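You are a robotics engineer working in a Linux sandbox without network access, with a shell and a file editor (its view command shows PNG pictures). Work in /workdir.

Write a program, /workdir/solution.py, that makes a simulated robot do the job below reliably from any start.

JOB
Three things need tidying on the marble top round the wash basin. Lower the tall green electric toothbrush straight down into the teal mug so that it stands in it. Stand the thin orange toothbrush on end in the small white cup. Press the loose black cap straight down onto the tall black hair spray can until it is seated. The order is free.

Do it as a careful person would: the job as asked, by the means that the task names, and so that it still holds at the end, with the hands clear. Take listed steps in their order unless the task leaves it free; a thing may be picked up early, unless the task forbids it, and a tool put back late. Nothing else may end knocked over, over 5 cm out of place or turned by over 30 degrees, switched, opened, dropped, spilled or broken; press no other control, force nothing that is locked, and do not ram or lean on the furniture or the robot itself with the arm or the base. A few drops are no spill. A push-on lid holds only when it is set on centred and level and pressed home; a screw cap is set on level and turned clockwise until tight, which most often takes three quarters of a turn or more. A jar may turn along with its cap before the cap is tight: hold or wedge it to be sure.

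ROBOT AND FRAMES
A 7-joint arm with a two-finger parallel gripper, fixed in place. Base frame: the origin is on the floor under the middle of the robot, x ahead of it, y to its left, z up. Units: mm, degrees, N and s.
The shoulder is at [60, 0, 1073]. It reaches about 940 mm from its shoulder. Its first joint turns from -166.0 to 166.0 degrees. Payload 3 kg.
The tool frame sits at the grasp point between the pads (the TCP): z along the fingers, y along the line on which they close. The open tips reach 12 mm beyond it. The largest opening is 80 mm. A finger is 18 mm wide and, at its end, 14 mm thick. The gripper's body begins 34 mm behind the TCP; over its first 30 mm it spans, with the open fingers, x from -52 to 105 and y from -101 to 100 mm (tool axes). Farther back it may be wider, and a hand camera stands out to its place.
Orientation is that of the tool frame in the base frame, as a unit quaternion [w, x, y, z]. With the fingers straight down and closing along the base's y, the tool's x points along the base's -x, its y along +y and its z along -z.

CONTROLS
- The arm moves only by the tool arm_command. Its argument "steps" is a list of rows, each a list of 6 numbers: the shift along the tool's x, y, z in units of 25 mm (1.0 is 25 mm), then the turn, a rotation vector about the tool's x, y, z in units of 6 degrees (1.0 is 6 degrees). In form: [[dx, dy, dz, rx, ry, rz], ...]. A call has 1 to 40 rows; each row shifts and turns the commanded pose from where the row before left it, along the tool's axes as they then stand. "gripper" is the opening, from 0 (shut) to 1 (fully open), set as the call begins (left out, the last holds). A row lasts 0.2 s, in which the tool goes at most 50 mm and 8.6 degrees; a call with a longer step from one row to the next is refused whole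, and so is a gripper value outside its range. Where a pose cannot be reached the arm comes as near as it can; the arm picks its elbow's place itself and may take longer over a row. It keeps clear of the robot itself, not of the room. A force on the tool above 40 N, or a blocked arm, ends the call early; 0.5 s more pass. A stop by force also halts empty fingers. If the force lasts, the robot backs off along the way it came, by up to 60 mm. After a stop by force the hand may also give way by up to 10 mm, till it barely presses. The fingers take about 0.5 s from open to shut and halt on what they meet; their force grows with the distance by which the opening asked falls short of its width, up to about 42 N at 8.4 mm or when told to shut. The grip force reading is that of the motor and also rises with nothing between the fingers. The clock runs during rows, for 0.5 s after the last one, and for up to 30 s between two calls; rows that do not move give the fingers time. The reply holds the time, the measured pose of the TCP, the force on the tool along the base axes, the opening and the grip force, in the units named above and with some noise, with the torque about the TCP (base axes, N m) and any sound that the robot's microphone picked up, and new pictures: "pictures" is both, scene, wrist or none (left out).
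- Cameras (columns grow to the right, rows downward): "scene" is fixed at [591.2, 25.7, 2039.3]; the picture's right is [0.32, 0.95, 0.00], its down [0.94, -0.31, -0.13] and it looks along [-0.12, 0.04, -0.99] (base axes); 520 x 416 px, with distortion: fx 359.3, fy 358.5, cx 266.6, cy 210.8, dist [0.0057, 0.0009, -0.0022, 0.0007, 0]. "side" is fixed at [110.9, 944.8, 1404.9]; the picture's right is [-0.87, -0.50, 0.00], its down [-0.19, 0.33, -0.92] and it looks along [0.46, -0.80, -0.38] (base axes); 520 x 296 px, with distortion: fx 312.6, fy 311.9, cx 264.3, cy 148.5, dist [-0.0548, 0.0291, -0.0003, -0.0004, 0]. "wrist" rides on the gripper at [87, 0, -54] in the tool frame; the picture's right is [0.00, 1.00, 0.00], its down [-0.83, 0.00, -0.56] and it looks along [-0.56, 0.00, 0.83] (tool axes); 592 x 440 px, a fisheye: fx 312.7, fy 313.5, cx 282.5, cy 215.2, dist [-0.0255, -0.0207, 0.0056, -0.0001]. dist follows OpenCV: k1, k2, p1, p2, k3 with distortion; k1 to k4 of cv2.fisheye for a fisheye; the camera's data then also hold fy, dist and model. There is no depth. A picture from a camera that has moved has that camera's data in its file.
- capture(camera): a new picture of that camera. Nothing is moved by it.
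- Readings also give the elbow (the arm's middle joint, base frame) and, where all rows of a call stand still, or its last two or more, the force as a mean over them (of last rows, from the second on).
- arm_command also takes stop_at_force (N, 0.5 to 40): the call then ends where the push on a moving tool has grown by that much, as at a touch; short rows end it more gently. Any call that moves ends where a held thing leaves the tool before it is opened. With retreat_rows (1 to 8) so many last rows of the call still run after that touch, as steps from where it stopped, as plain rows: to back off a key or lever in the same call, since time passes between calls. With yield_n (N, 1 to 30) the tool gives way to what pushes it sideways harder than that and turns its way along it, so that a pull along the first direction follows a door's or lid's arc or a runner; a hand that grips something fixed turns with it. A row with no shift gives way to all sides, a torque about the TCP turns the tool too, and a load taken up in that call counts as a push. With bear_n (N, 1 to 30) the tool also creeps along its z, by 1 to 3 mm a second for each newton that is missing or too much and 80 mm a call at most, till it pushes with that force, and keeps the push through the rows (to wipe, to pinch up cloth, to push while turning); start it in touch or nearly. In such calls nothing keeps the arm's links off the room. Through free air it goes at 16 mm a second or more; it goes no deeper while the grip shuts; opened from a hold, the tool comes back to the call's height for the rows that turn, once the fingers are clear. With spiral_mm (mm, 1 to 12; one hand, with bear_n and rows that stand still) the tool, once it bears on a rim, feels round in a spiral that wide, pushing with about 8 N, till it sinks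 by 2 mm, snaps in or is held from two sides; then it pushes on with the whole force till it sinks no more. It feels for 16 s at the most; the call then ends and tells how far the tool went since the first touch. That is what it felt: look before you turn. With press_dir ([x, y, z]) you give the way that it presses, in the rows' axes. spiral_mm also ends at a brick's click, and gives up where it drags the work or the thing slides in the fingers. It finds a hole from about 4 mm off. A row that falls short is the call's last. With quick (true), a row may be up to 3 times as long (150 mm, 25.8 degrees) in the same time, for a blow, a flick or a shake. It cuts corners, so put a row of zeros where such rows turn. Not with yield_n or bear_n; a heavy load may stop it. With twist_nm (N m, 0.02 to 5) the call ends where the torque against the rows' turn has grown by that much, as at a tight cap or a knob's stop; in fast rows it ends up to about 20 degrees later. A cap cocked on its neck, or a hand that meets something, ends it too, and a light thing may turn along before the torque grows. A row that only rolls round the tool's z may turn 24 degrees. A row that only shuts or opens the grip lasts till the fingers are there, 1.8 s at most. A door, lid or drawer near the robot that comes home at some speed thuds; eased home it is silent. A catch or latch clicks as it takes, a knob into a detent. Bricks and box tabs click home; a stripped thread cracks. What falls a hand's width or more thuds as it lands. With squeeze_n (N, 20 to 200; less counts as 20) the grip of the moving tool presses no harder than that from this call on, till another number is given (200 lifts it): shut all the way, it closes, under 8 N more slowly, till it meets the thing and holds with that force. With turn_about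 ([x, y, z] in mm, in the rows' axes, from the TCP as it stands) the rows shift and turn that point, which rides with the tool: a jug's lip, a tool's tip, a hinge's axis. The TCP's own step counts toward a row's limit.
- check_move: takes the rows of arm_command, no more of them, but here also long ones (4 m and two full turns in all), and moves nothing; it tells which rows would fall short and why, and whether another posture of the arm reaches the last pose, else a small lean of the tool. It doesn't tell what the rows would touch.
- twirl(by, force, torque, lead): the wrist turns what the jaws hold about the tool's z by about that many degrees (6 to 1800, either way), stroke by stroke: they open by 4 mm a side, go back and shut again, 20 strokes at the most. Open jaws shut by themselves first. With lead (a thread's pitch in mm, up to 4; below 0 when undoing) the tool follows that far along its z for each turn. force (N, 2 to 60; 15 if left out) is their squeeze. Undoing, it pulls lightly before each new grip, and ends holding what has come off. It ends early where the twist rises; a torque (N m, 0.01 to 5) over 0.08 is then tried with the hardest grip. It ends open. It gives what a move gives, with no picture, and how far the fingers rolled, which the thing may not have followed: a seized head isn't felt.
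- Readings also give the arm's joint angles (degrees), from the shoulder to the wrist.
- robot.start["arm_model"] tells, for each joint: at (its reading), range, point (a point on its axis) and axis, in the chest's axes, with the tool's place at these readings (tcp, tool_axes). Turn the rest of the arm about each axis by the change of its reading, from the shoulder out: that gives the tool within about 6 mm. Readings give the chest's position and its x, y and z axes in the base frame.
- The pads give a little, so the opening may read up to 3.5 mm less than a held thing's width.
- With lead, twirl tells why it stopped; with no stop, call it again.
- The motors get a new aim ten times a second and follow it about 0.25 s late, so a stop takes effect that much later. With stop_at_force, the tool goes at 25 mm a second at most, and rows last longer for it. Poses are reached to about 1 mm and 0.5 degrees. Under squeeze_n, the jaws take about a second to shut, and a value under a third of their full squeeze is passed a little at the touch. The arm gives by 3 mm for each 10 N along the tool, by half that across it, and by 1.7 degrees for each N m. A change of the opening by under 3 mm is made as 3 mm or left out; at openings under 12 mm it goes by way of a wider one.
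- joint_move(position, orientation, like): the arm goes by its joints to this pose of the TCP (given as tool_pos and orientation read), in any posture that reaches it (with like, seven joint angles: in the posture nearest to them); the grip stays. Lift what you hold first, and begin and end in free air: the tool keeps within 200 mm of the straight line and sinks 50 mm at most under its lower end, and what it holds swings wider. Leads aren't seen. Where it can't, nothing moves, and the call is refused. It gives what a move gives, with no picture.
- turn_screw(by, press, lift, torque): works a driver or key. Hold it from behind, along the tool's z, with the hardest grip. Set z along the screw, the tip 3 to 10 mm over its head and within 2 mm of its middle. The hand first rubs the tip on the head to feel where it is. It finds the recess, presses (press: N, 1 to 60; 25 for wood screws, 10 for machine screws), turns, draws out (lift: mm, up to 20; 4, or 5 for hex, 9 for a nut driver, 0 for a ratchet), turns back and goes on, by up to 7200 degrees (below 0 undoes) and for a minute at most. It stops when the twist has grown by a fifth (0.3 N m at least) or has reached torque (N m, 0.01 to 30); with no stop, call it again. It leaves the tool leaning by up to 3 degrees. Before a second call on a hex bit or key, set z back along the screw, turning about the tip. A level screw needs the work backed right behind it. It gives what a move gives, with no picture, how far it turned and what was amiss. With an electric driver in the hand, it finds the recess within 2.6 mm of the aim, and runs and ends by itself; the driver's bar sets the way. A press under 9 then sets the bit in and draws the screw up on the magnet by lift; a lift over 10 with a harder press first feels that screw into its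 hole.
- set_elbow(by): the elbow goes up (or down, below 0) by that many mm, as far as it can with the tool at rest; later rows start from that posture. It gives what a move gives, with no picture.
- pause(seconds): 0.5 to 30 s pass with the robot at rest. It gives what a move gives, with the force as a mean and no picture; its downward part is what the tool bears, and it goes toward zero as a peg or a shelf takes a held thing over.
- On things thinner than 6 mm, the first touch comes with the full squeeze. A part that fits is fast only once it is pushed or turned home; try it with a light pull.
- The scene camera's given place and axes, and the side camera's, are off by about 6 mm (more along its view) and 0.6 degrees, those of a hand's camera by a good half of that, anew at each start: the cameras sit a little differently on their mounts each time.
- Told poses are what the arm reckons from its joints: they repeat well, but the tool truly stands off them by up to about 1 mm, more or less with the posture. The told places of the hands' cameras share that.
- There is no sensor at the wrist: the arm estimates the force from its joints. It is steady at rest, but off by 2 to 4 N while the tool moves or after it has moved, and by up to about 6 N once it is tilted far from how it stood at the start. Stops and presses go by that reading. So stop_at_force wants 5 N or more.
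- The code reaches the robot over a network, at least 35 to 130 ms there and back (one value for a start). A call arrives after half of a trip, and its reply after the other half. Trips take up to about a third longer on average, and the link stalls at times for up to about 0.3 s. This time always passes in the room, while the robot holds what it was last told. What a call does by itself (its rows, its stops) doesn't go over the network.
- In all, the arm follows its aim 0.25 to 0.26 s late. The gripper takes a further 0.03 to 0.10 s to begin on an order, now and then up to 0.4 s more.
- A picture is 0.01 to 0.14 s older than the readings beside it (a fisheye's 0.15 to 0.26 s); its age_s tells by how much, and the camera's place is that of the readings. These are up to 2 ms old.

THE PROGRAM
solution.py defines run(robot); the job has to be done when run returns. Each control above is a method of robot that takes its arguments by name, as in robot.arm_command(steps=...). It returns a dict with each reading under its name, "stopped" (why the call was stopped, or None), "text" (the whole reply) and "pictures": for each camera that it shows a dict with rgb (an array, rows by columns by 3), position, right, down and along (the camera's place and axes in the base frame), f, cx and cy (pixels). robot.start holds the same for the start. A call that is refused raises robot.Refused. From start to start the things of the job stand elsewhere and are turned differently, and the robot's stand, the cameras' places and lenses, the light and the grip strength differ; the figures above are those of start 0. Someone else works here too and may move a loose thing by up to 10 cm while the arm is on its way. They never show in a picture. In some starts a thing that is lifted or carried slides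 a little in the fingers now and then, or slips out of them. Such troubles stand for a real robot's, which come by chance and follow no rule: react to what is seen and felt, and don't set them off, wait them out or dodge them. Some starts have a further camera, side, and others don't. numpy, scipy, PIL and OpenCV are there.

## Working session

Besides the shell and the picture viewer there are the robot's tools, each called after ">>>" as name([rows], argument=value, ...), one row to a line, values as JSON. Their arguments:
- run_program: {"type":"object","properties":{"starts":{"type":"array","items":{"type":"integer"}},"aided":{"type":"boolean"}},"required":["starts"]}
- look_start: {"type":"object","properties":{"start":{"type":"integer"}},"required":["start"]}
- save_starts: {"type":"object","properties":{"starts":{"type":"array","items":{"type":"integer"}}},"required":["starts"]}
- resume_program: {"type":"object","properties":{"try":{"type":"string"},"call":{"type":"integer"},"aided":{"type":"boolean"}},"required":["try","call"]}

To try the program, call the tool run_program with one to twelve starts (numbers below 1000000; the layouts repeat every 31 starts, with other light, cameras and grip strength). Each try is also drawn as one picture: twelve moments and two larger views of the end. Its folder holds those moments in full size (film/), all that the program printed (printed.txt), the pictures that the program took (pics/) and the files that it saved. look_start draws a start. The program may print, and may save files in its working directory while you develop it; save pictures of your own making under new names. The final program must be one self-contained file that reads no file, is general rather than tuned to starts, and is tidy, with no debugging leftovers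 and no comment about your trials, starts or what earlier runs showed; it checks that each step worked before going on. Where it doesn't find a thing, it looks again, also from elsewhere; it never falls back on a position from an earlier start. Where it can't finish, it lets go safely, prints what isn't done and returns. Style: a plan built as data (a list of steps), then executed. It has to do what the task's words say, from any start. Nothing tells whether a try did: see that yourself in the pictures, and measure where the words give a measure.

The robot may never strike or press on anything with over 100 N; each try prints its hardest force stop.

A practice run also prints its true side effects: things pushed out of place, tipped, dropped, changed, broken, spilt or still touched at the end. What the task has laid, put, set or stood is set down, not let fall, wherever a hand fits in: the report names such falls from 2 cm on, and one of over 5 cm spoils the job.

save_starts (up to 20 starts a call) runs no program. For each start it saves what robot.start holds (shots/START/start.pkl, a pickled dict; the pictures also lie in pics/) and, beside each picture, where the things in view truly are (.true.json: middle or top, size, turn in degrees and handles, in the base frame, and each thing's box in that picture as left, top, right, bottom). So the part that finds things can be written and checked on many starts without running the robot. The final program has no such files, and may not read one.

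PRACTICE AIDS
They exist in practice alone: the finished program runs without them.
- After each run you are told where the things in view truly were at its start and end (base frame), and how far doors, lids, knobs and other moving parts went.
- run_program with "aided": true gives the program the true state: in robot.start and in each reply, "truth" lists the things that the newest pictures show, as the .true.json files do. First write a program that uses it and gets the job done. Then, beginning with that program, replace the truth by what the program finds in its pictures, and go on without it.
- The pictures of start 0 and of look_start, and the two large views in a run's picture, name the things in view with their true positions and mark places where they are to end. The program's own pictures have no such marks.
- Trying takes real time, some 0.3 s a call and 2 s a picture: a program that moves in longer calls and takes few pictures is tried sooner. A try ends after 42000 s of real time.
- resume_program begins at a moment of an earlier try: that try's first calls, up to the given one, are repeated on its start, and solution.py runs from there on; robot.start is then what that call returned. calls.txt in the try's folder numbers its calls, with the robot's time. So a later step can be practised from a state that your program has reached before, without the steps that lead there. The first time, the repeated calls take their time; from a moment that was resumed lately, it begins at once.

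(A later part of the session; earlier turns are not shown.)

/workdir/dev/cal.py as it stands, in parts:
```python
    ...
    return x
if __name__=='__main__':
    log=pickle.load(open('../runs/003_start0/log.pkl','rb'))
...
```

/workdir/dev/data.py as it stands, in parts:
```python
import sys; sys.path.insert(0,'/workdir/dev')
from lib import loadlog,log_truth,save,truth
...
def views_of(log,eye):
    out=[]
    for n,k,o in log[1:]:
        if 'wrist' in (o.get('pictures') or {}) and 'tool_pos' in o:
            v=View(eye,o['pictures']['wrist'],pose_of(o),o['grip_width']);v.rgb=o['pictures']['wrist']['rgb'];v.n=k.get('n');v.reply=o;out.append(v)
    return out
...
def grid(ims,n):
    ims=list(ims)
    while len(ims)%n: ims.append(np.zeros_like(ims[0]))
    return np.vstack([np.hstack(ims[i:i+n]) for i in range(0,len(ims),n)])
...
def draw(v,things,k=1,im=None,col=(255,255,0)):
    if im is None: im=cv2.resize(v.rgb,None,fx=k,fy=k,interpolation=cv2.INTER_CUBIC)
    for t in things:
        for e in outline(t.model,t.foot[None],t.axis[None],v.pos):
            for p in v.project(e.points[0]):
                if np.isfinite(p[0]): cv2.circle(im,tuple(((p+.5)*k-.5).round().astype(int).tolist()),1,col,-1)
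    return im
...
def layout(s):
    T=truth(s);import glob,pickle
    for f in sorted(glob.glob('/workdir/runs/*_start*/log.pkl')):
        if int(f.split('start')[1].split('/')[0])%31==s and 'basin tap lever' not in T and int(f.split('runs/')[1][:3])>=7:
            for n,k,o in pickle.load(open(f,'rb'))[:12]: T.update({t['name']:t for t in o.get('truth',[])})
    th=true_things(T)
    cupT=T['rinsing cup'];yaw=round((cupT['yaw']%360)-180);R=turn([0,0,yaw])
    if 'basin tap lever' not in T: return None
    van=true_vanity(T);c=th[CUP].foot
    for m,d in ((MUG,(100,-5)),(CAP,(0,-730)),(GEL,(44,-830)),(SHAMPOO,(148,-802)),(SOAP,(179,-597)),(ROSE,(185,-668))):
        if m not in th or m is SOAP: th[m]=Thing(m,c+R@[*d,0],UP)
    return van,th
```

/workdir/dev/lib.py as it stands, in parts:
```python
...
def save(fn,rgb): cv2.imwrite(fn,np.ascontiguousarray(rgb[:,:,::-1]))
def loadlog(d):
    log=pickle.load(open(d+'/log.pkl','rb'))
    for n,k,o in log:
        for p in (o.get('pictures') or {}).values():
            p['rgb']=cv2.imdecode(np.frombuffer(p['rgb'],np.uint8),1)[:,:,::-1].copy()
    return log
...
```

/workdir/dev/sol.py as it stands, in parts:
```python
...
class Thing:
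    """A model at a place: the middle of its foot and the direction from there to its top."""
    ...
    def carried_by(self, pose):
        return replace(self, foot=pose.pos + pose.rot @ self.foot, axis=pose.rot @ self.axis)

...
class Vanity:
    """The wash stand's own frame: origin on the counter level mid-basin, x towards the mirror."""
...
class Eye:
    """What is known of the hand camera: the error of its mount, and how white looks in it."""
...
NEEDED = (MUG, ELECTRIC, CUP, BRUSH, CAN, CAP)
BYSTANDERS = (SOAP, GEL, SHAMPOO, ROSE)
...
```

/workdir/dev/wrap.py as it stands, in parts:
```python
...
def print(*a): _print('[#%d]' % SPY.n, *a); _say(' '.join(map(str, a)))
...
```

>>> run_program(starts=[0], aided=true)

```text
start 0: the program crashed; ended at 937 s after 475 calls; force stops 0; side effects: rinse cup tipped; guest brush on the floor; rinse cup was pushed out of place; guest brush was dropped, not set down; picture: runs/011_start0/film.png
truly, at the start (base frame, mm): electric toothbrush middle [458.0, 577.0, 989.0], turned 78.0 degrees; toothbrush middle [470.0, 420.0, 889.0], turned -8.0 degrees; rinsing cup top [580.0, 487.0, 884.0], turned 180.0 degrees; hair spray can middle [723.0, -241.0, 979.0], turned 90.0 degrees
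truly, at the end (base frame, mm): electric toothbrush middle [445.0, 568.0, 989.0], turned 0.0 degrees; toothbrush middle [611.0, 625.0, 6.0], turned -29.0 degrees; rinsing cup top [566.0, 508.0, 906.0], turned -178.0 degrees; hair spray can middle [723.0, -241.0, 979.0], turned 90.0 degrees; hair spray can cap middle [574.0, -261.0, 900.0], turned -88.0 degrees; shower gel bottle middle [624.0, -343.0, 970.0], turned -168.0 degrees; shower gel flip cap middle [624.0, -343.0, 1068.0], turned to -0.0 degrees (shut 0.0, open 130.0); shampoo bottle middle [728.0, -315.0, 955.0], turned -160.0 degrees; shampoo flip cap middle [728.0, -315.0, 1038.0], turned to -0.0 degrees (shut 0.0, open 130.0); mini rose water bottle cap middle [765.0, -181.0, 957.0], turned -110.0 degrees; mini rose water bottle middle [765.0, -181.0, 920.0], turned -110.0 degrees; soap dispenser middle [748.0, -105.0, 956.0], turned -120.0 degrees; soap dispenser pump middle [739.0, -100.0, 1057.0], slid to -0.0 (shut 0.0, open 14.0); shower wall-side door middle [560.0, -486.0, 1017.0], turned to 31.0 degrees (shut 0.0, open 36.0); basin tap lever middle [666.0, 95.0, 957.0], turned to -0.0 degrees (shut 0.0, open 28.0); basin plug middle [523.0, 105.0, 755.0], turned 180.0 degrees
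truly, parts that move: shower gel flip cap turns from 0 (shut) to 130 (open) degrees: -0 at the start, -0 to -0 on the way, -0 at the end; soap dispenser pump slides from 0 (shut) to 14 (open) mm: -0 at the start, -0 to -0 on the way, -0 at the end; shampoo flip cap turns from 0 (shut) to 130 (open) degrees: -0 at the start, -0 to -0 on the way, -0 at the end; basin tap lever turns from 0 (shut) to 28 (open) degrees: -0 at the start, -0 to -0 on the way, -0 at the end; shower wall-side door turns from 0 (shut) to 36 (open) degrees: 31 at the start, 31 to 31 on the way, 31 at the end; electric toothbrush button slides from 0 (shut) to 2 (open) mm: -0 at the start, -0 to -0 on the way, -0 at the end; extractor fan switch turns from -7 (shut) to 7 (open) degrees: -7 at the start, -7 to -7 on the way, -7 at the end; vanity first door turns from 0 (shut) to 88 (open) degrees: 0 at the start, 0 to 0 on the way, 0 at the end
e toothbrush has shifted in the fingers
[#255] stand the orange toothbrush in the cup: the white cup is nowhere to be seen
[#295] stand the orange toothbrush in the cup: the white cup is nowhere to be seen
[#335] stand the orange toothbrush in the cup: the white cup is nowhere to be seen
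[#375] stand the orange toothbrush in the cup: the white cup is nowhere to be seen
[#415] stand the orange toothbrush in the cup: the white cup is nowhere to be seen
[#475] press the cap onto the spray can: the black cap cannot be set in its place the way it is held
[#475] skipping a view: no free way for the arm
[#475] skipping a view: no free way for the arm
[#475] skipping a view: no free way for the arm
[#475] skipping a view: no free way for the arm
cpu 173 s
Traceback (most recent call last):
  File "solution.py", line 1475, in run
    try: _run(spy)
         ~~~~^^^^^
  File "solution.py", line 1417, in run
    step(tidier, *arguments)
    ~~~~^^^^^^^^^^^^^^^^^^^^
  File "solution.py", line 1399, in perform
    self.attempt(job)
    ~~~~~~~~~~~~^^^^^
  File "solution.py", line 1383, in attempt
    self.survey_again()
    ~~~~~~~~~~~~~~~~~^^
  File "solution.py", line 1204, in survey_again
    self.locate(NEEDED, self.look_from(LEFT_LOOKOUTS + RIGHT_LOOKOUTS))
    ~~~~~~~~~~~^^^^^^^^^^^^^^^^^^^^^^^^^^^^^^^^^^^^^^^^^^^^^^^^^^^^^^^^
  File "solution.py", line 1167, in locate
    self.tracker.find(model, views)
    ~~~~~~~~~~~~~~~~~^^^^^^^^^^^^^^
  File "solution.py", line 615, in find
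    thing, score, freedom = self.best_place(model, views)
                            ~~~~~~~~~~~~~~~^^^^^^^^^^^^^^
  File "solution.py", line 1459, in g
    r = f(self, *a, **k); after(self, r, *a); return r
  File "solution.py", line 607, in best_place
    thing, score = sight.search(feet, axes, freedom)
                   ~~~~~~~~~~~~^^^^^^^^^^^^^^^^^^^^^
  File "solution.py", line 516, in search
    scores, _ = self.contrast(feet[likely], axes[likely], width)
                ~~~~~~~~~~~~~^^^^^^^^^^^^^^^^^^^^^^^^^^^^^^^^^^^
  File "solution.py", line 463, in contrast
    return total / np.maximum(seen, 0.35 * count / len(self.views)), seen / count * len(self.views)
                                    ~~~~~~~~~~~~~^~~~~~~~~~~~~~~~~
ZeroDivisionError: float division by zero
```

```bash
cd /workdir; grep -v "search all" runs/011_start0/trace.txt | cut -c1-190 | head -70
```

```text
#17 transfer electric toothbrush cost 1.5 w64
#23  search near score 0.72 toothbrush c=[457.5 576.5 989. ] tilt=0 b=0 ERR=[-0.5 -0.5  0. ] truetilt=0
#23 follow True toothbrush c=[457.4 576.7 989. ] tilt=0 b=0 ERR=[-0.6 -0.3  0. ] truetilt=0 [0.73 1.  ]
#25  search near score 0.66 toothbrush c=[457.9 576.7 989. ] tilt=0 b=0 ERR=[-0.1 -0.3  0. ] truetilt=0
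#25 follow True toothbrush c=[457.6 576.7 989. ] tilt=0 b=0 ERR=[-0.4 -0.3  0. ] truetilt=0 [0.67 1.  ]
#27  search near score 0.55 toothbrush c=[458.3 576.7 989. ] tilt=0 b=0 ERR=[ 0.3 -0.3  0. ] truetilt=0
#27 follow True toothbrush c=[457.9 576.8 989. ] tilt=0 b=0 ERR=[-0.1 -0.2  0. ] truetilt=0 [0.57 1.  ]
#30 in hand 0.86 s=139.4 slant=65.1 off=4.9 w=25.6 toothbrush c=[ 455.   584.4 1045.1] tilt=7 b=-76 ERR=[ -2.    8.4 -13.9] truetilt=1
#33 in hand 0.84 s=122.1 slant=65.5 off=4.5 w=25.6 toothbrush c=[ 643.9  420.7 1126.1] tilt=1 b=18 ERR=[2.9 5.7 2.1] truetilt=7
#33  search near score 0.03 mug c=[660.  422.3 927.5] tilt=0 b=0 ERR=[-20.  -59.7  -0.5] truetilt=0
#33 follow True mug c=[679.6 481.2 927.5] tilt=0 b=0 ERR=[-0.4 -0.8 -0.5] truetilt=0 [0. 0.]
#35 in hand 0.89 s=122.9 slant=65.3 off=4.4 w=25.6 toothbrush c=[ 678.5  481.1 1107.7] tilt=0 b=67 ERR=[2.5 6.1 1.7] truetilt=7
#35  search near score 0.25 mug c=[615.5 469.5 927.5] tilt=0 b=0 ERR=[-64.5 -12.5  -0.5] truetilt=0
#35 follow False None teal mug
stand the electric toothbrush in the mug: the teal mug is no longer where it was
#40 in hand 0.65 s=123.8 slant=65.4 off=3.1 w=25.6 toothbrush c=[ 535.6  358.1 1171.4] tilt=65 b=-161 ERR=[-2.4 -0.9 -3.6] truetilt=72
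#46 in hand 0.78 s=123.9 slant=65.0 off=4.6 w=25.6 toothbrush c=[ 483.6  293.4 1154.3] tilt=20 b=52 ERR=[ 3.6  5.4 -1.7] truetilt=27
#49 in hand 0.77 s=143.5 slant=65.2 off=1.9 w=25.6 toothbrush c=[ 497.5  -59.8 1137.1] tilt=20 b=-43 ERR=[ -2.5   1.2 -18.9] truetilt=27
#53 in hand 0.68 s=150.4 slant=66.5 off=2.9 w=25.6 toothbrush c=[ 560.8 -154.7 1160.6] tilt=66 b=166 ERR=[ 20.8  -4.7 -14.4] truetilt=72
#55 in hand 0.84 s=131.1 slant=65.2 off=2.9 w=25.6 toothbrush c=[ 405.5  104.5 1171.1] tilt=75 b=-180 ERR=[ 4.5  0.5 -5.9] truetilt=82
#58 in hand 0.78 s=130.6 slant=65.2 off=2.7 w=25.6 toothbrush c=[ 611.1  494.4 1109.3] tilt=0 b=49 ERR=[ 4.1 -0.6 -5.7] truetilt=7
#58  search near score 0.00 mug c=[587.7 542.2 927.5] tilt=0 b=0 ERR=[-92.3  60.2  -0.5] truetilt=0
#58 follow True mug c=[679.9 481.4 927.5] tilt=0 b=0 ERR=[-0.1 -0.6 -0.5] truetilt=0 [0. 0.]
#60 in hand 0.74 s=108.1 slant=65.8 off=3.2 w=25.6 toothbrush c=[ 680.4  481.6 1131. ] tilt=1 b=-37 ERR=[ 5.4 -0.4 16. ] truetilt=7
#60  search near score 0.49 mug c=[641.7 532.5 927.5] tilt=0 b=0 ERR=[-38.3  50.5  -0.5] truetilt=0
#60 follow True mug c=[679.4 481.1 927.5] tilt=0 b=0 ERR=[-0.6 -0.9 -0.5] truetilt=0 [0.06 0.82]
stand the electric toothbrush in the mug: the electric toothbrush has shifted in the fingers
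#64 in hand 0.65 s=102.9 slant=65.4 off=3.0 w=25.6 toothbrush c=[ 613.5  505.1 1114.2] tilt=1 b=-150 ERR=[ 4.5 -1.9 21.2] truetilt=6
#64  search near score 0.07 mug c=[611.7 536.2 927.5] tilt=0 b=0 ERR=[-68.3  54.2  -0.5] truetilt=0
#64 follow True mug c=[679.4 481.1 927.5] tilt=0 b=0 ERR=[-0.6 -0.9 -0.5] truetilt=0 [0. 0.]
#66 in hand 0.72 s=107.8 slant=66.3 off=3.1 w=25.6 toothbrush c=[ 679.2  480.6 1104. ] tilt=1 b=-3 ERR=[ 4.2 -1.4 17. ] truetilt=6
#66  search near score 1.00 mug c=[644.2 530.  927.5] tilt=0 b=0 ERR=[-35.8  48.   -0.5] truetilt=0
#66 follow False mug c=[644.2 530.  927.5] tilt=0 b=0 ERR=[-35.8  48.   -0.5] truetilt=0 [1.   0.75]
stand the electric toothbrush in the mug: the teal mug is no longer where it was
#70 in hand 0.82 s=130.8 slant=65.6 off=2.6 w=25.6 toothbrush c=[ 574.7  542.1 1086.3] tilt=1 b=137 ERR=[ 3.7 -0.9 -5.7] truetilt=6
#70  search near score 0.02 mug c=[581.7 554.1 927.5] tilt=0 b=0 ERR=[-98.3  72.1  -0.5] truetilt=0
#70 follow True mug c=[644.2 530.  927.5] tilt=0 b=0 ERR=[-35.8  48.   -0.5] truetilt=0 [0. 0.]
stand the electric toothbrush in the mug: the electric toothbrush has shifted in the fingers
#74 in hand 0.80 s=134.8 slant=65.4 off=2.4 w=25.6 toothbrush c=[ 574.3  530.4 1104.8] tilt=1 b=-133 ERR=[  4.3   0.4 -10.2] truetilt=6
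#74  search near score 0.01 mug c=[581.7 530.1 927.5] tilt=0 b=0 ERR=[-98.3  48.1  -0.5] truetilt=0
#74 follow True mug c=[644.2 530.  927.5] tilt=0 b=0 ERR=[-35.8  48.   -0.5] truetilt=0 [0. 0.]
#76 in hand 0.87 s=123.3 slant=65.2 off=2.9 w=25.6 toothbrush c=[ 645.1  530.1 1120. ] tilt=0 b=125 ERR=[5.1 0.1 1. ] truetilt=6
#76  search near score 0.10 mug c=[706.9 468.5 927.5] tilt=0 b=0 ERR=[ 26.9 -13.5  -0.5] truetilt=0
#76 follow False None teal mug
stand the electric toothbrush in the mug: the teal mug is no longer where it was
#82 in hand 0.66 s=124.0 slant=65.2 off=2.7 w=25.6 toothbrush c=[ 535.9  358.7 1171.1] tilt=65 b=-160 ERR=[-3.1 -0.3 -3.9] truetilt=72
#88 in hand 0.80 s=124.4 slant=65.0 off=4.0 w=25.6 toothbrush c=[ 483.7  292.7 1154.2] tilt=20 b=53 ERR=[ 3.7  4.7 -1.8] truetilt=27
#91 in hand 0.75 s=120.4 slant=65.2 off=1.9 w=25.6 toothbrush c=[ 502.9  -64.7 1158.5] tilt=20 b=-43 ERR=[ 2.9 -3.7  2.5] truetilt=27
#95 in hand 0.70 s=151.8 slant=66.2 off=2.9 w=25.6 toothbrush c=[ 562.4 -155.4 1159.8] tilt=66 b=166 ERR=[ 22.4  -5.4 -15.2] truetilt=72
#97 in hand 0.87 s=139.4 slant=65.2 off=2.7 w=25.6 toothbrush c=[ 413.   104.1 1169.2] tilt=75 b=-180 ERR=[13.   0.1 -7.8] truetilt=81
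#100 in hand 0.83 s=139.1 slant=65.7 off=3.2 w=25.6 toothbrush c=[ 611.2  493.5 1108.9] tilt=1 b=-39 ERR=[  4.2  -0.5 -14.1] truetilt=6
#100  search near score 0.05 mug c=[605.9 470.2 927.5] tilt=0 b=0 ERR=[-74.1 -11.8  -0.5] truetilt=0
#100 follow True mug c=[680.  481.3 927.5] tilt=0 b=0 ERR=[-0.  -0.7 -0.5] truetilt=0 [0. 0.]
#102 in hand 0.72 s=138.4 slant=65.4 off=3.4 w=25.6 toothbrush c=[ 679.4  481.2 1110. ] tilt=1 b=110 ERR=[  4.4  -0.8 -14. ] truetilt=6
#102  search near score 0.60 mug c=[638.1 528.6 927.5] tilt=0 b=0 ERR=[-41.9  46.6  -0.5] truetilt=0
#102 follow False mug c=[638.1 528.6 927.5] tilt=0 b=0 ERR=[-41.9  46.6  -0.5] truetilt=0 [0.6  0.75]
stand the electric toothbrush in the mug: the teal mug is no longer where it was
#107 in hand 0.83 s=132.2 slant=65.4 off=2.7 w=25.6 toothbrush c=[ 567.2  529.1 1114.7] tilt=0 b=-16 ERR=[ 4.2  0.1 -7.3] truetilt=6
#107  search near score 0.04 mug c=[563.7 548.1 927.5] tilt=0 b=0 ERR=[-116.3   66.1   -0.5] truetilt=0
#107 follow True mug c=[638.1 528.6 927.5] tilt=0 b=0 ERR=[-41.9  46.6  -0.5] truetilt=0 [0. 0.]
#109 in hand 0.84 s=113.2 slant=65.5 off=2.9 w=25.6 toothbrush c=[ 638.8  528.6 1127.6] tilt=0 b=-118 ERR=[ 4.8  0.6 11.6] truetilt=6
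#109  search near score 0.10 mug c=[710.4 441.4 927.5] tilt=0 b=0 ERR=[ 30.4 -40.6  -0.5] truetilt=0
#109 follow False None teal mug
stand the electric toothbrush in the mug: the teal mug is no longer where it was
#115 in hand 0.76 s=137.6 slant=65.3 off=2.5 w=25.6 toothbrush c=[ 547.6  362.9 1165.4] tilt=65 b=-160 ERR=[ 8.6  2.9 -9.6] truetilt=72
#121 in hand 0.41 s=137.9 slant=64.8 off=3.1 w=25.6 toothbrush c=[ 479.5  288.8 1141.5] tilt=20 b=50 ERR=[ -0.5   0.8 -14.5] truetilt=26
#124 in hand 0.61 s=137.6 slant=65.2 off=3.1 w=25.6 toothbrush c=[ 499.8  -60.9 1141.8] tilt=20 b=-44 ERR=[ -0.2   0.1 -13.2] truetilt=26
#128 in hand 0.72 s=130.0 slant=65.6 off=2.6 w=25.6 toothbrush c=[ 543.  -150.5 1168.8] tilt=65 b=166 ERR=[ 3.  -0.5 -6.2] truetilt=71
#130 in hand 0.88 s=130.0 slant=65.4 off=2.7 w=25.6 toothbrush c=[ 404.5  104.  1171.8] tilt=76 b=180 ERR=[ 3.5 -0.  -5.2] truetilt=81
#133 in hand 0.79 s=130.1 slant=65.6 off=2.9 w=25.6 toothbrush c=[ 611.5  493.7 1109. ] tilt=0 b=94 ERR=[ 4.5 -0.3 -5. ] truetilt=6
```

```bash
cd /workdir; cat > dev/show.py <<'E'
import sys,pickle; sys.path.insert(0,'/workdir/dev')
from data import *
BYNAME={m.name:m for m in NEEDED+BYSTANDERS}
def load_run(d):
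    log=loadlog('/workdir/runs/'+d);S={s[0]:s for s in pickle.load(open(f'/workdir/runs/{d}/state.pkl','rb'))}
    eye=Eye();last=S[max(S)];eye.mount_error,eye.white=last[3],last[4]
    V={v.n:v for v in views_of(log,eye)}
    for n,v in V.items():
        v.things={};v.hold=None
        if n in S:
            v.things={BYNAME[k]:Thing(BYNAME[k],*x) for k,x in S[n][1].items()}
            if S[n][2]: v.hold=Thing(BYNAME[S[n][2][0]],*S[n][2][1:]);v.load=v.hold.carried_by(v.tool)
    return log,V,Vanity(*last[5])
if __name__=='__main__':
    log,V,van=load_run(sys.argv[1])
    if len(sys.argv)<3: print(list(V));sys.exit()
    ns=[n for a in sys.argv[2].split(',') for n in V if int(a.split('-')[0])<=n<=int(a.split('-')[-1])];ims=[]
    for n in ns[:12]:
        v=V[n];im=draw(v,[t for m,t in v.things.items() if m in NEEDED])
        if v.load: draw(v,[v.load],im=im,col=(255,0,255))
        cv2.putText(im,str(n),(5,25),0,.8,(255,60,60),2);ims.append(im)
    im=grid(ims,min(len(ims),3 if len(ims)<10 else 4));k=min(1,1500/im.shape[1]);save('/workdir/tmp/a.png',cv2.resize(im,None,fx=k,fy=k,interpolation=cv2.INTER_AREA));print(ns)
E
python3 dev/show.py 011_start0 18-45
```

```text
[23, 25, 27, 30, 33, 35, 37, 40]
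```

View /workdir/tmp/a.png

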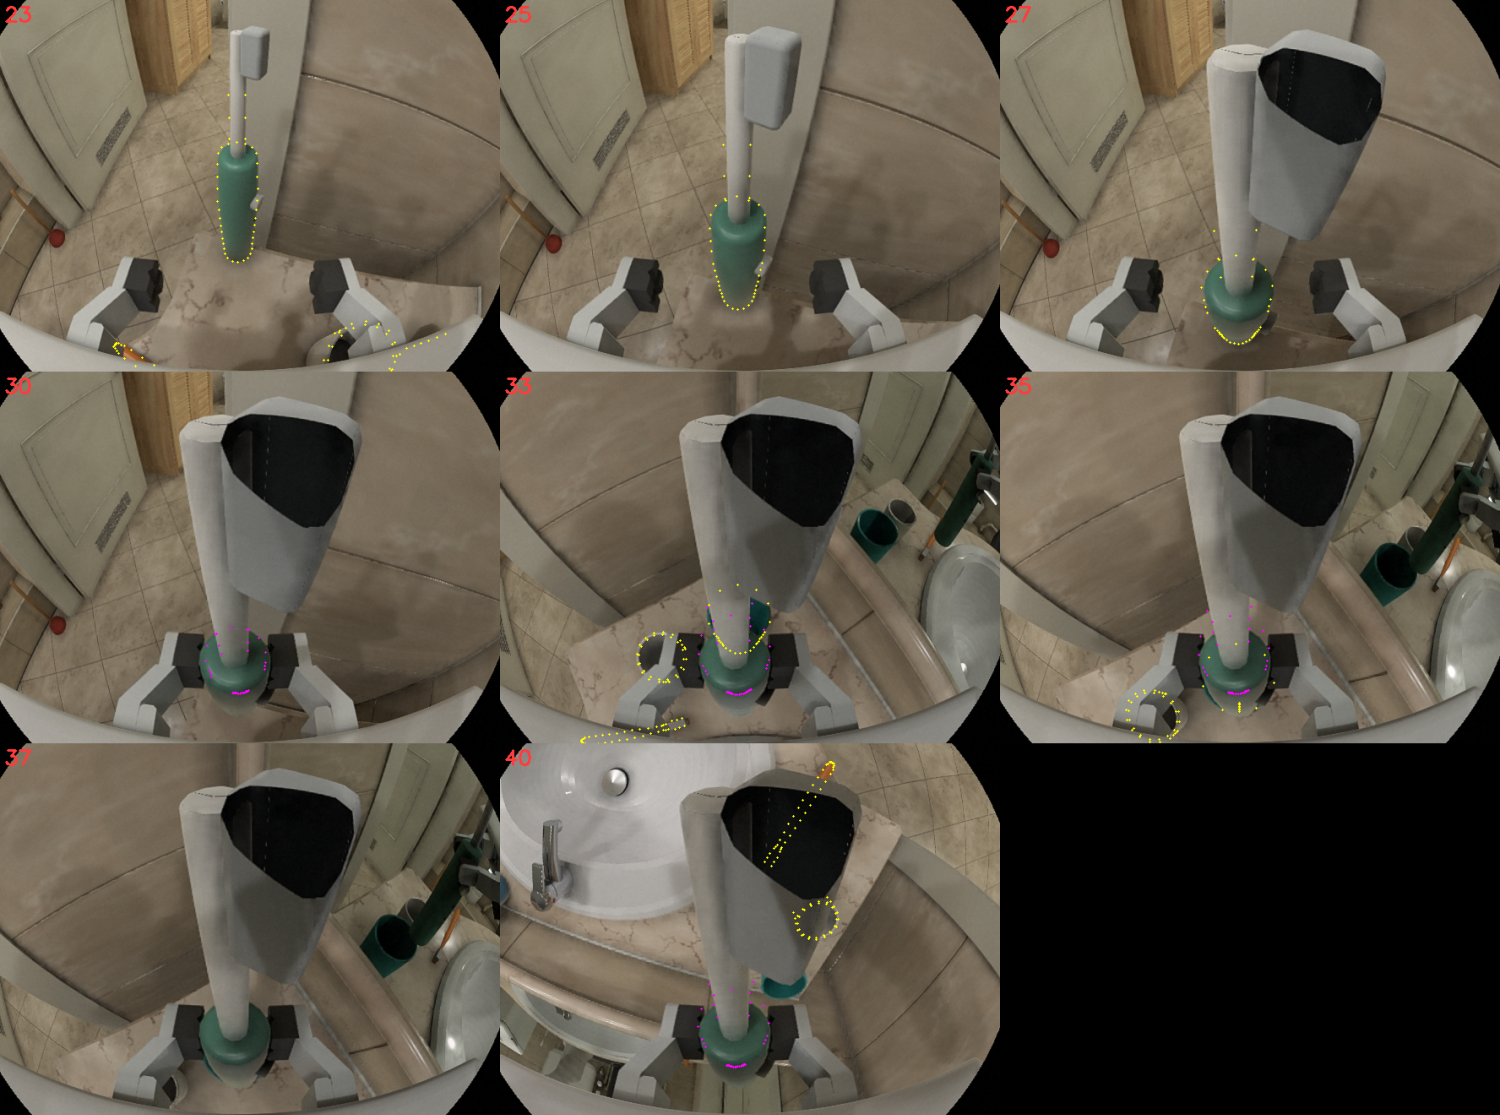

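```bash
cd /workdir && cat build.sh && wc -l src/*.py dev/*.py && cat src/10_base.py src/20_camera.py
```

```text
#!/bin/bash
cd /workdir
python3 - "$1" <<'P'
import glob,sys
s='\n\n\n'.join(open(f).read().strip('\n') for f in sorted(glob.glob('src/*.py')))+'\n'
open('dev/sol.py','w').write(s)
if sys.argv[1]: s+='\n\n'+open('dev/wrap.py').read()+('' if sys.argv[1]=='dev' else open(sys.argv[1]).read())
open('solution.py','w').write(s)
P
   193 src/10_base.py
   104 src/20_camera.py
    93 src/25_room.py
   135 src/30_vision.py
   127 src/35_tracker.py
    56 src/40_chain.py
    91 src/45_space.py
   222 src/50_planner.py
    55 src/60_arm.py
   325 src/70_skills.py
    59 dev/cal.py
    50 dev/data.py
    33 dev/explore_head.py
    38 dev/kin.py
    64 dev/lib.py
    35 dev/m1.py
    16 dev/m2.py
    22 dev/show.py
  1419 dev/sol.py
    18 dev/t_drag.py
    35 dev/t_probe.py
    17 dev/t_survey.py
    13 dev/top.py
    60 dev/wrap.py
  3280 total
"""Tidy the wash basin: electric toothbrush into the mug, thin toothbrush into the cup, cap onto the can.

Lengths are in mm, angles in degrees, and places in the robot's base frame unless said otherwise.
"""
import itertools
from collections import namedtuple
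from contextlib import contextmanager
from dataclasses import dataclass, replace

import cv2
import numpy as np
from scipy.ndimage import map_coordinates
from scipy.optimize import least_squares
from scipy.spatial.transform import Rotation

UP = np.array([0.0, 0.0, 1.0])


class Trouble(Exception):
    """An attempt cannot go on as planned."""


# ---------------------------------------------------------------- geometry

def unit(v):
    return v / np.maximum(np.linalg.norm(v, axis=-1, keepdims=True), 1e-9)


def turn(vector):
    """Rotation matrix of a rotation vector in degrees."""
    return Rotation.from_rotvec(np.asarray(vector, float), degrees=True).as_matrix()


def turn_vector(rot):
    return Rotation.from_matrix(rot).as_rotvec(degrees=True)


def turn_between(a, b):
    """The smallest rotation that takes direction a to direction b."""
    normal = np.cross(a, b)
    return turn(unit(normal) * np.degrees(np.arctan2(np.linalg.norm(normal), a @ b)))


def angle_between(a, b):
    return float(np.degrees(np.arccos(np.clip(unit(a) @ unit(b), -1, 1))))


def heading(degrees):
    a = np.radians(degrees)
    return np.stack([np.cos(a), np.sin(a), np.zeros_like(a)], -1)


def bearing(v):
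    return float(np.degrees(np.arctan2(v[1], v[0])))


def hand_turn(azimuth, tilt, camera_ahead):
    """Tool axes with the fingers tilted from straight down towards the azimuth, closing level."""
    sides = 1.0 if camera_ahead else -1.0
    return turn([0, 0, azimuth]) @ turn([0, -tilt, 0]) @ np.diag([sides, -sides, -1.0])


class Pose(namedtuple("Pose", "pos rot")):
    def shifted(self, by):
        return Pose(self.pos + by, self.rot)

    def backed(self, distance):
        return self.shifted(-distance * self.rot[:, 2])

    def towards(self, other, share):
        swing = turn(share * turn_vector(self.rot.T @ other.rot))
        return Pose(self.pos + share * (other.pos - self.pos), self.rot @ swing)

    def gap(self, other):
        return float(np.linalg.norm(other.pos - self.pos)), float(np.linalg.norm(turn_vector(self.rot.T @ other.rot)))


# ---------------------------------------------------------------- the things

# A piece of a turned solid between two heights along its axis. The cue names the colour that tells it from
# what is around it. Its edges are the Sides, the Foot ring, the Top ring or a whole Ring; f and t bound a label.
Part = namedtuple("Part", "h0 r0 h1 r1 cue edges")
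# The bulk lists cylinders (h0, h1, radius) that contain the thing; up to the core it has its first part's colour.
Model = namedtuple("Model", "name height core rest_height bulk parts")

ELECTRIC = Model("electric toothbrush", 218, 135, 14.5, ((0, 141, 15), (141, 190, 5), (190, 218, 10)), (
    Part(0, 14.2, 100, 14.5, "green", "SF"), Part(100, 14.5, 139, 11.8, "green", "ST"),
    Part(146, 4.6, 190, 3.8, "pale", "S")))
BRUSH = Model("orange toothbrush", 180, 130, 5, ((0, 150, 6), (150, 180, 9)), (
    Part(1, 3, 10, 5.9, "orange", "SF"), Part(10, 5.9, 102, 5.9, "orange", "S"),
    Part(102, 6.0, 140, 3.1, "orange", "S"), Part(140, 3.1, 150, 4.6, "orange", "S"),
    Part(154, 6, 176, 6, "pale", "S")))
MUG = Model("teal mug", 95, 90, 31, ((0, 95, 35),), (Part(0, 27.3, 95, 33.5, "teal", "SFT"),))
CUP = Model("white cup", 70, 70, 28, ((0, 70, 30),), (
    Part(70, 30, 70, 30, "pale", "R"), Part(30, 27, 70, 29.5, "pale", "S"), Part(70, 27, 70, 27, "hollow", "R")))
CAN = Model("spray can", 198, 160, 23.5, ((0, 175, 24), (175, 198, 12)), (
    Part(0, 22.7, 170, 22.7, "black", "SFT"), Part(169, 18.5, 169, 18.5, "bright", "R"),
    Part(186, 7, 198, 7, "bright", "ST")))
CAP = Model("black cap", 40, 35, 24, ((0, 40, 24),), (Part(0, 23.7, 40, 23.5, "black", "SFT"),))
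SOAP = Model("soap dispenser", 188, 70, 30, ((0, 140, 40), (140, 188, 30)), (Part(15, 27, 90, 29, "blue", "SFT"),))
GEL = Model("shower gel", 197, 95, 27, ((0, 165, 43), (165, 197, 20)), (
    Part(58, 28, 90, 28, "olive", "ft"), Part(178, 18, 194, 18, "pale", "ST")))
SHAMPOO = Model("shampoo", 166, 160, 22, ((0, 135, 36), (135, 166, 20)), (Part(135, 17, 164, 17, "navy", "SFT"),))
ROSE = Model("rose water", 88, 68, 14, ((0, 88, 17),), (Part(55, 13, 70, 13, "pink", "SF"),))
VESSEL_FLOOR = 4.0
CAP_SEAT = 170.0


@dataclass(frozen=True)
class Thing:
    """A model at a place: the middle of its foot and the direction from there to its top."""
    model: Model
    foot: np.ndarray
    axis: np.ndarray

    def at(self, height):
        return self.foot + np.multiply.outer(height, self.axis)

    @property
    def tilt(self):
        return angle_between(self.axis, UP)

    def rings(self, grow=0.0):
        """For each cylinder of the bulk, points round both its ends."""
        spokes = heading(np.arange(0, 360, 30.0)) @ turn_between(UP, self.axis).T
        return [(self.at(np.array([h0, h1]))[:, None] + (r + grow) * spokes).reshape(-1, 3) for h0, h1, r in self.model.bulk]

    def seen_from(self, pose):
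        return replace(self, foot=(self.foot - pose.pos) @ pose.rot, axis=self.axis @ pose.rot)

    def carried_by(self, pose):
        return replace(self, foot=pose.pos + pose.rot @ self.foot, axis=pose.rot @ self.axis)

    def offset(self, other):
        """The largest shift of either end between two places of the same thing."""
        ends = np.array([0.0, self.model.height])
        return float(np.linalg.norm(self.at(ends) - other.at(ends), axis=1).max())


# ---------------------------------------------------------------- the vanity

COUNTER = 880.0
RIM_HEIGHT = 13.0
BASIN = np.array([235.0, 278.0])
RIM = np.array([227.0, 267.0])
BOWL_MIDDLE, BOWL = np.array([-25.0, 0.0]), np.array([158.0, 212.0])
BOWL_PROFILE = ((0, 0.25, 0.5, 0.75, 0.9, 1.0), (-122, -119, -103, -70, -35, 13))
TAP_MIDDLE, TAP_HALF = np.array([120.0, -10.0, 40.0]), np.array([80.0, 22.0, 55.0])
SIDE_WALLS, MIRROR_FRAME = 570.0, 274.0
BACK_EDGE = 288.0
SEALANT = 292.5
COUNTER_HALF_WIDTH = 480.0
WING_FRONT = -97.0


def ellipse_distance(xy, half_axes):
    """Signed distance from an ellipse about the origin, good near its edge."""
    k = np.linalg.norm(xy / half_axes, axis=-1)
    return k * (k - 1) / np.maximum(np.linalg.norm(xy / half_axes ** 2, axis=-1), 1e-9)


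class Vanity:
    """The wash stand's own frame: origin on the counter level mid-basin, x towards the mirror."""

    def __init__(self, x, y, yaw):
        self.origin, self.yaw, self.rot = np.array([x, y, COUNTER]), yaw, turn([0, 0, yaw])

    def local(self, points):
        return (points - self.origin) @ self.rot

    def world(self, points):
        return np.asarray(points, float) @ self.rot.T + self.origin

    @staticmethod
    def edge_margin(p):
        """How far inside the counter's outline local points lie."""
        front = np.maximum(p[..., 0] - WING_FRONT, -ellipse_distance(p[..., :2] - [60, 0], np.array([350.0, 385.0])))
        return np.minimum(np.minimum(BACK_EDGE - p[..., 0], COUNTER_HALF_WIDTH - np.abs(p[..., 1])), front)

    @staticmethod
    def surface(p):
        """The height of the marble, the basin's rim or its bowl under local points."""
        basin = np.interp(np.linalg.norm((p[..., :2] - BOWL_MIDDLE) / BOWL, axis=-1), *BOWL_PROFILE)
        return np.where(np.linalg.norm(p[..., :2] / RIM, axis=-1) < 1, basin, 0.0)

    def marble_margin(self, p):
        return np.minimum(self.edge_margin(p), ellipse_distance(p[..., :2], RIM))

    def spots(self, step, basin_too=False):
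        """A grid of places on the marble."""
        x, y = np.meshgrid(np.arange(-300, BACK_EDGE, step), np.arange(-COUNTER_HALF_WIDTH, COUNTER_HALF_WIDTH, step))
        p = np.stack([x.ravel(), y.ravel(), np.zeros(x.size)], -1)
        return self.world(p[(self.edge_margin(p) if basin_too else self.marble_margin(p)) > 0])
# ---------------------------------------------------------------- the hand and its camera

def box(x, y, z):
    return np.array(list(itertools.product(x, y, z)), float)


def finger_pieces(opening):
    """The fingers as convex pieces in the tool frame."""
    w = opening / 2
    tip = box((-9, 9), (w, w + 14), (-9, 12))
    shank = np.vstack([box((-9, 9), (w, w + 14), [-9]), box((-10, 10), (w + 8, w + 27), [-34])])
    return [piece * [1, side, 1] for piece in (tip, shank) for side in (1, -1)]


def ramp(value, low, high):
    return np.clip((value - low) / (high - low), 0, 1)


def hue(red, blue, reach):
    return lambda light, r, b: ramp(np.hypot(r - red, b - blue) / reach, 1.0, 0.2)


# How much a pixel looks like a colour, from its log brightness and its log red and blue against green,
# all taken relative to the white of the basin.
CUES = {
    "green": hue(-0.33, -0.14, 0.36), "teal": hue(-0.72, -0.03, 0.68), "orange": hue(0.47, -0.62, 0.6),
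    "pale": hue(0.0, 0.0, 0.15), "blue": hue(-0.7, 0.3, 0.7), "olive": hue(-0.03, -0.45, 0.3),
    "navy": hue(-0.15, 0.3, 0.3), "pink": hue(0.45, 0.15, 0.4),
    "black": lambda light, r, b: ramp(light, -0.35, -1.2) * ramp(r, -0.3, -0.15),
    "hollow": lambda light, r, b: ramp(light, 0.2, -1.2) * 2.5,
    "bright": lambda light, r, b: ramp(light, -1.2, 0.0) * hue(0.0, -0.03, 0.4)(light, r, b),
    "cool": lambda light, r, b: np.clip(b - r, -0.4, 0.4) * 6,
}


class Eye:
    """What is known of the hand camera: the error of its mount, and how white looks in it."""

    def __init__(self):
        self.mount_error, self.white = np.zeros(6), np.full(3, 5.0)


class View:
    """A picture of the hand camera. Pixels that show the hand read as NaN."""
    FIELD = 1.03

    def __init__(self, eye, picture, tool, opening):
        self.eye, self.tool, self.load = eye, tool, None
        axes = np.array([picture["right"], picture["down"], picture["along"]], float).T
        self.told = Pose(np.array(picture["position"], float), Rotation.from_matrix(axes).as_matrix())
        self.focus, self.centre = np.array([picture["f"], picture["fy"]]), np.array([picture["cx"], picture["cy"]])
        self.lens = np.array([1.0, *picture["dist"][:4]])[::-1]
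        self.colour = np.log(cv2.GaussianBlur(np.asarray(picture["rgb"], np.float32), (0, 0), 0.7) + 6)
        self.remount()
        hand = np.zeros(self.colour.shape[:2], np.uint8)
        palm = [box((-19, 21), (y, y + 20), (-34, -60)) for y in range(-100, 100, 20)]
        for piece in finger_pieces(opening) + palm:
            self.paint(hand, tool.pos + piece @ tool.rot.T, 1)
        self.hidden = cv2.dilate(hand, np.ones((13, 13))) > 0

    def remount(self):
        error = self.eye.mount_error
        self.pos = self.told.pos + self.told.rot @ error[:3]
        self.rot, self.cues = self.told.rot @ turn(error[3:]), {}

    def project(self, points, field=FIELD):
        q = (points - self.pos) @ self.rot
        off = np.hypot(q[..., 0], q[..., 1]) + 1e-9
        angle = np.arctan2(off, q[..., 2])
        scale = np.where(angle < field, angle * np.polyval(self.lens, np.minimum(angle, 1.2) ** 2) / off, np.nan)
        return self.centre + self.focus * q[..., :2] * scale[..., None]

    def rays(self, pixels):
        q = (pixels - self.centre) / self.focus
        bent = np.linalg.norm(q, axis=-1, keepdims=True)
        angle = bent
        for _ in range(8):
            angle = bent / np.polyval(self.lens, np.minimum(angle, 1.2) ** 2)
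        return np.concatenate([unit(q) * np.sin(angle), np.cos(angle)], -1) @ self.rot.T

    def on_counter(self, pixels):
        rays = self.rays(pixels)
        return self.pos + rays * (COUNTER - self.pos[2]) / rays[..., 2:]

    def pixel_size(self, points):
        return np.linalg.norm(points - self.pos, axis=-1) / self.focus[0]

    def paint(self, image, points, value):
        pixels = self.project(points, field=1.5)
        pixels = pixels[np.isfinite(pixels[:, 0])]
        if len(pixels) > 2:
            cv2.fillConvexPoly(image, cv2.convexHull(pixels.round().astype(np.int32)), value)

    def cue(self, name):
        if name not in self.cues:
            c = (self.colour - self.eye.white).astype(np.float32)
            image = CUES[name](c.mean(2), c[..., 0] - c[..., 1], c[..., 2] - c[..., 1])
            self.cues[name] = np.where(self.hidden, np.nan, image)
        return self.cues[name]

    def read(self, image, points, order=1):
        """An image's values where points show in it."""
        pixels = np.nan_to_num(self.project(points), nan=-9.0)
        return map_coordinates(image, [pixels[..., 1], pixels[..., 0]], order=order, cval=np.nan)
```

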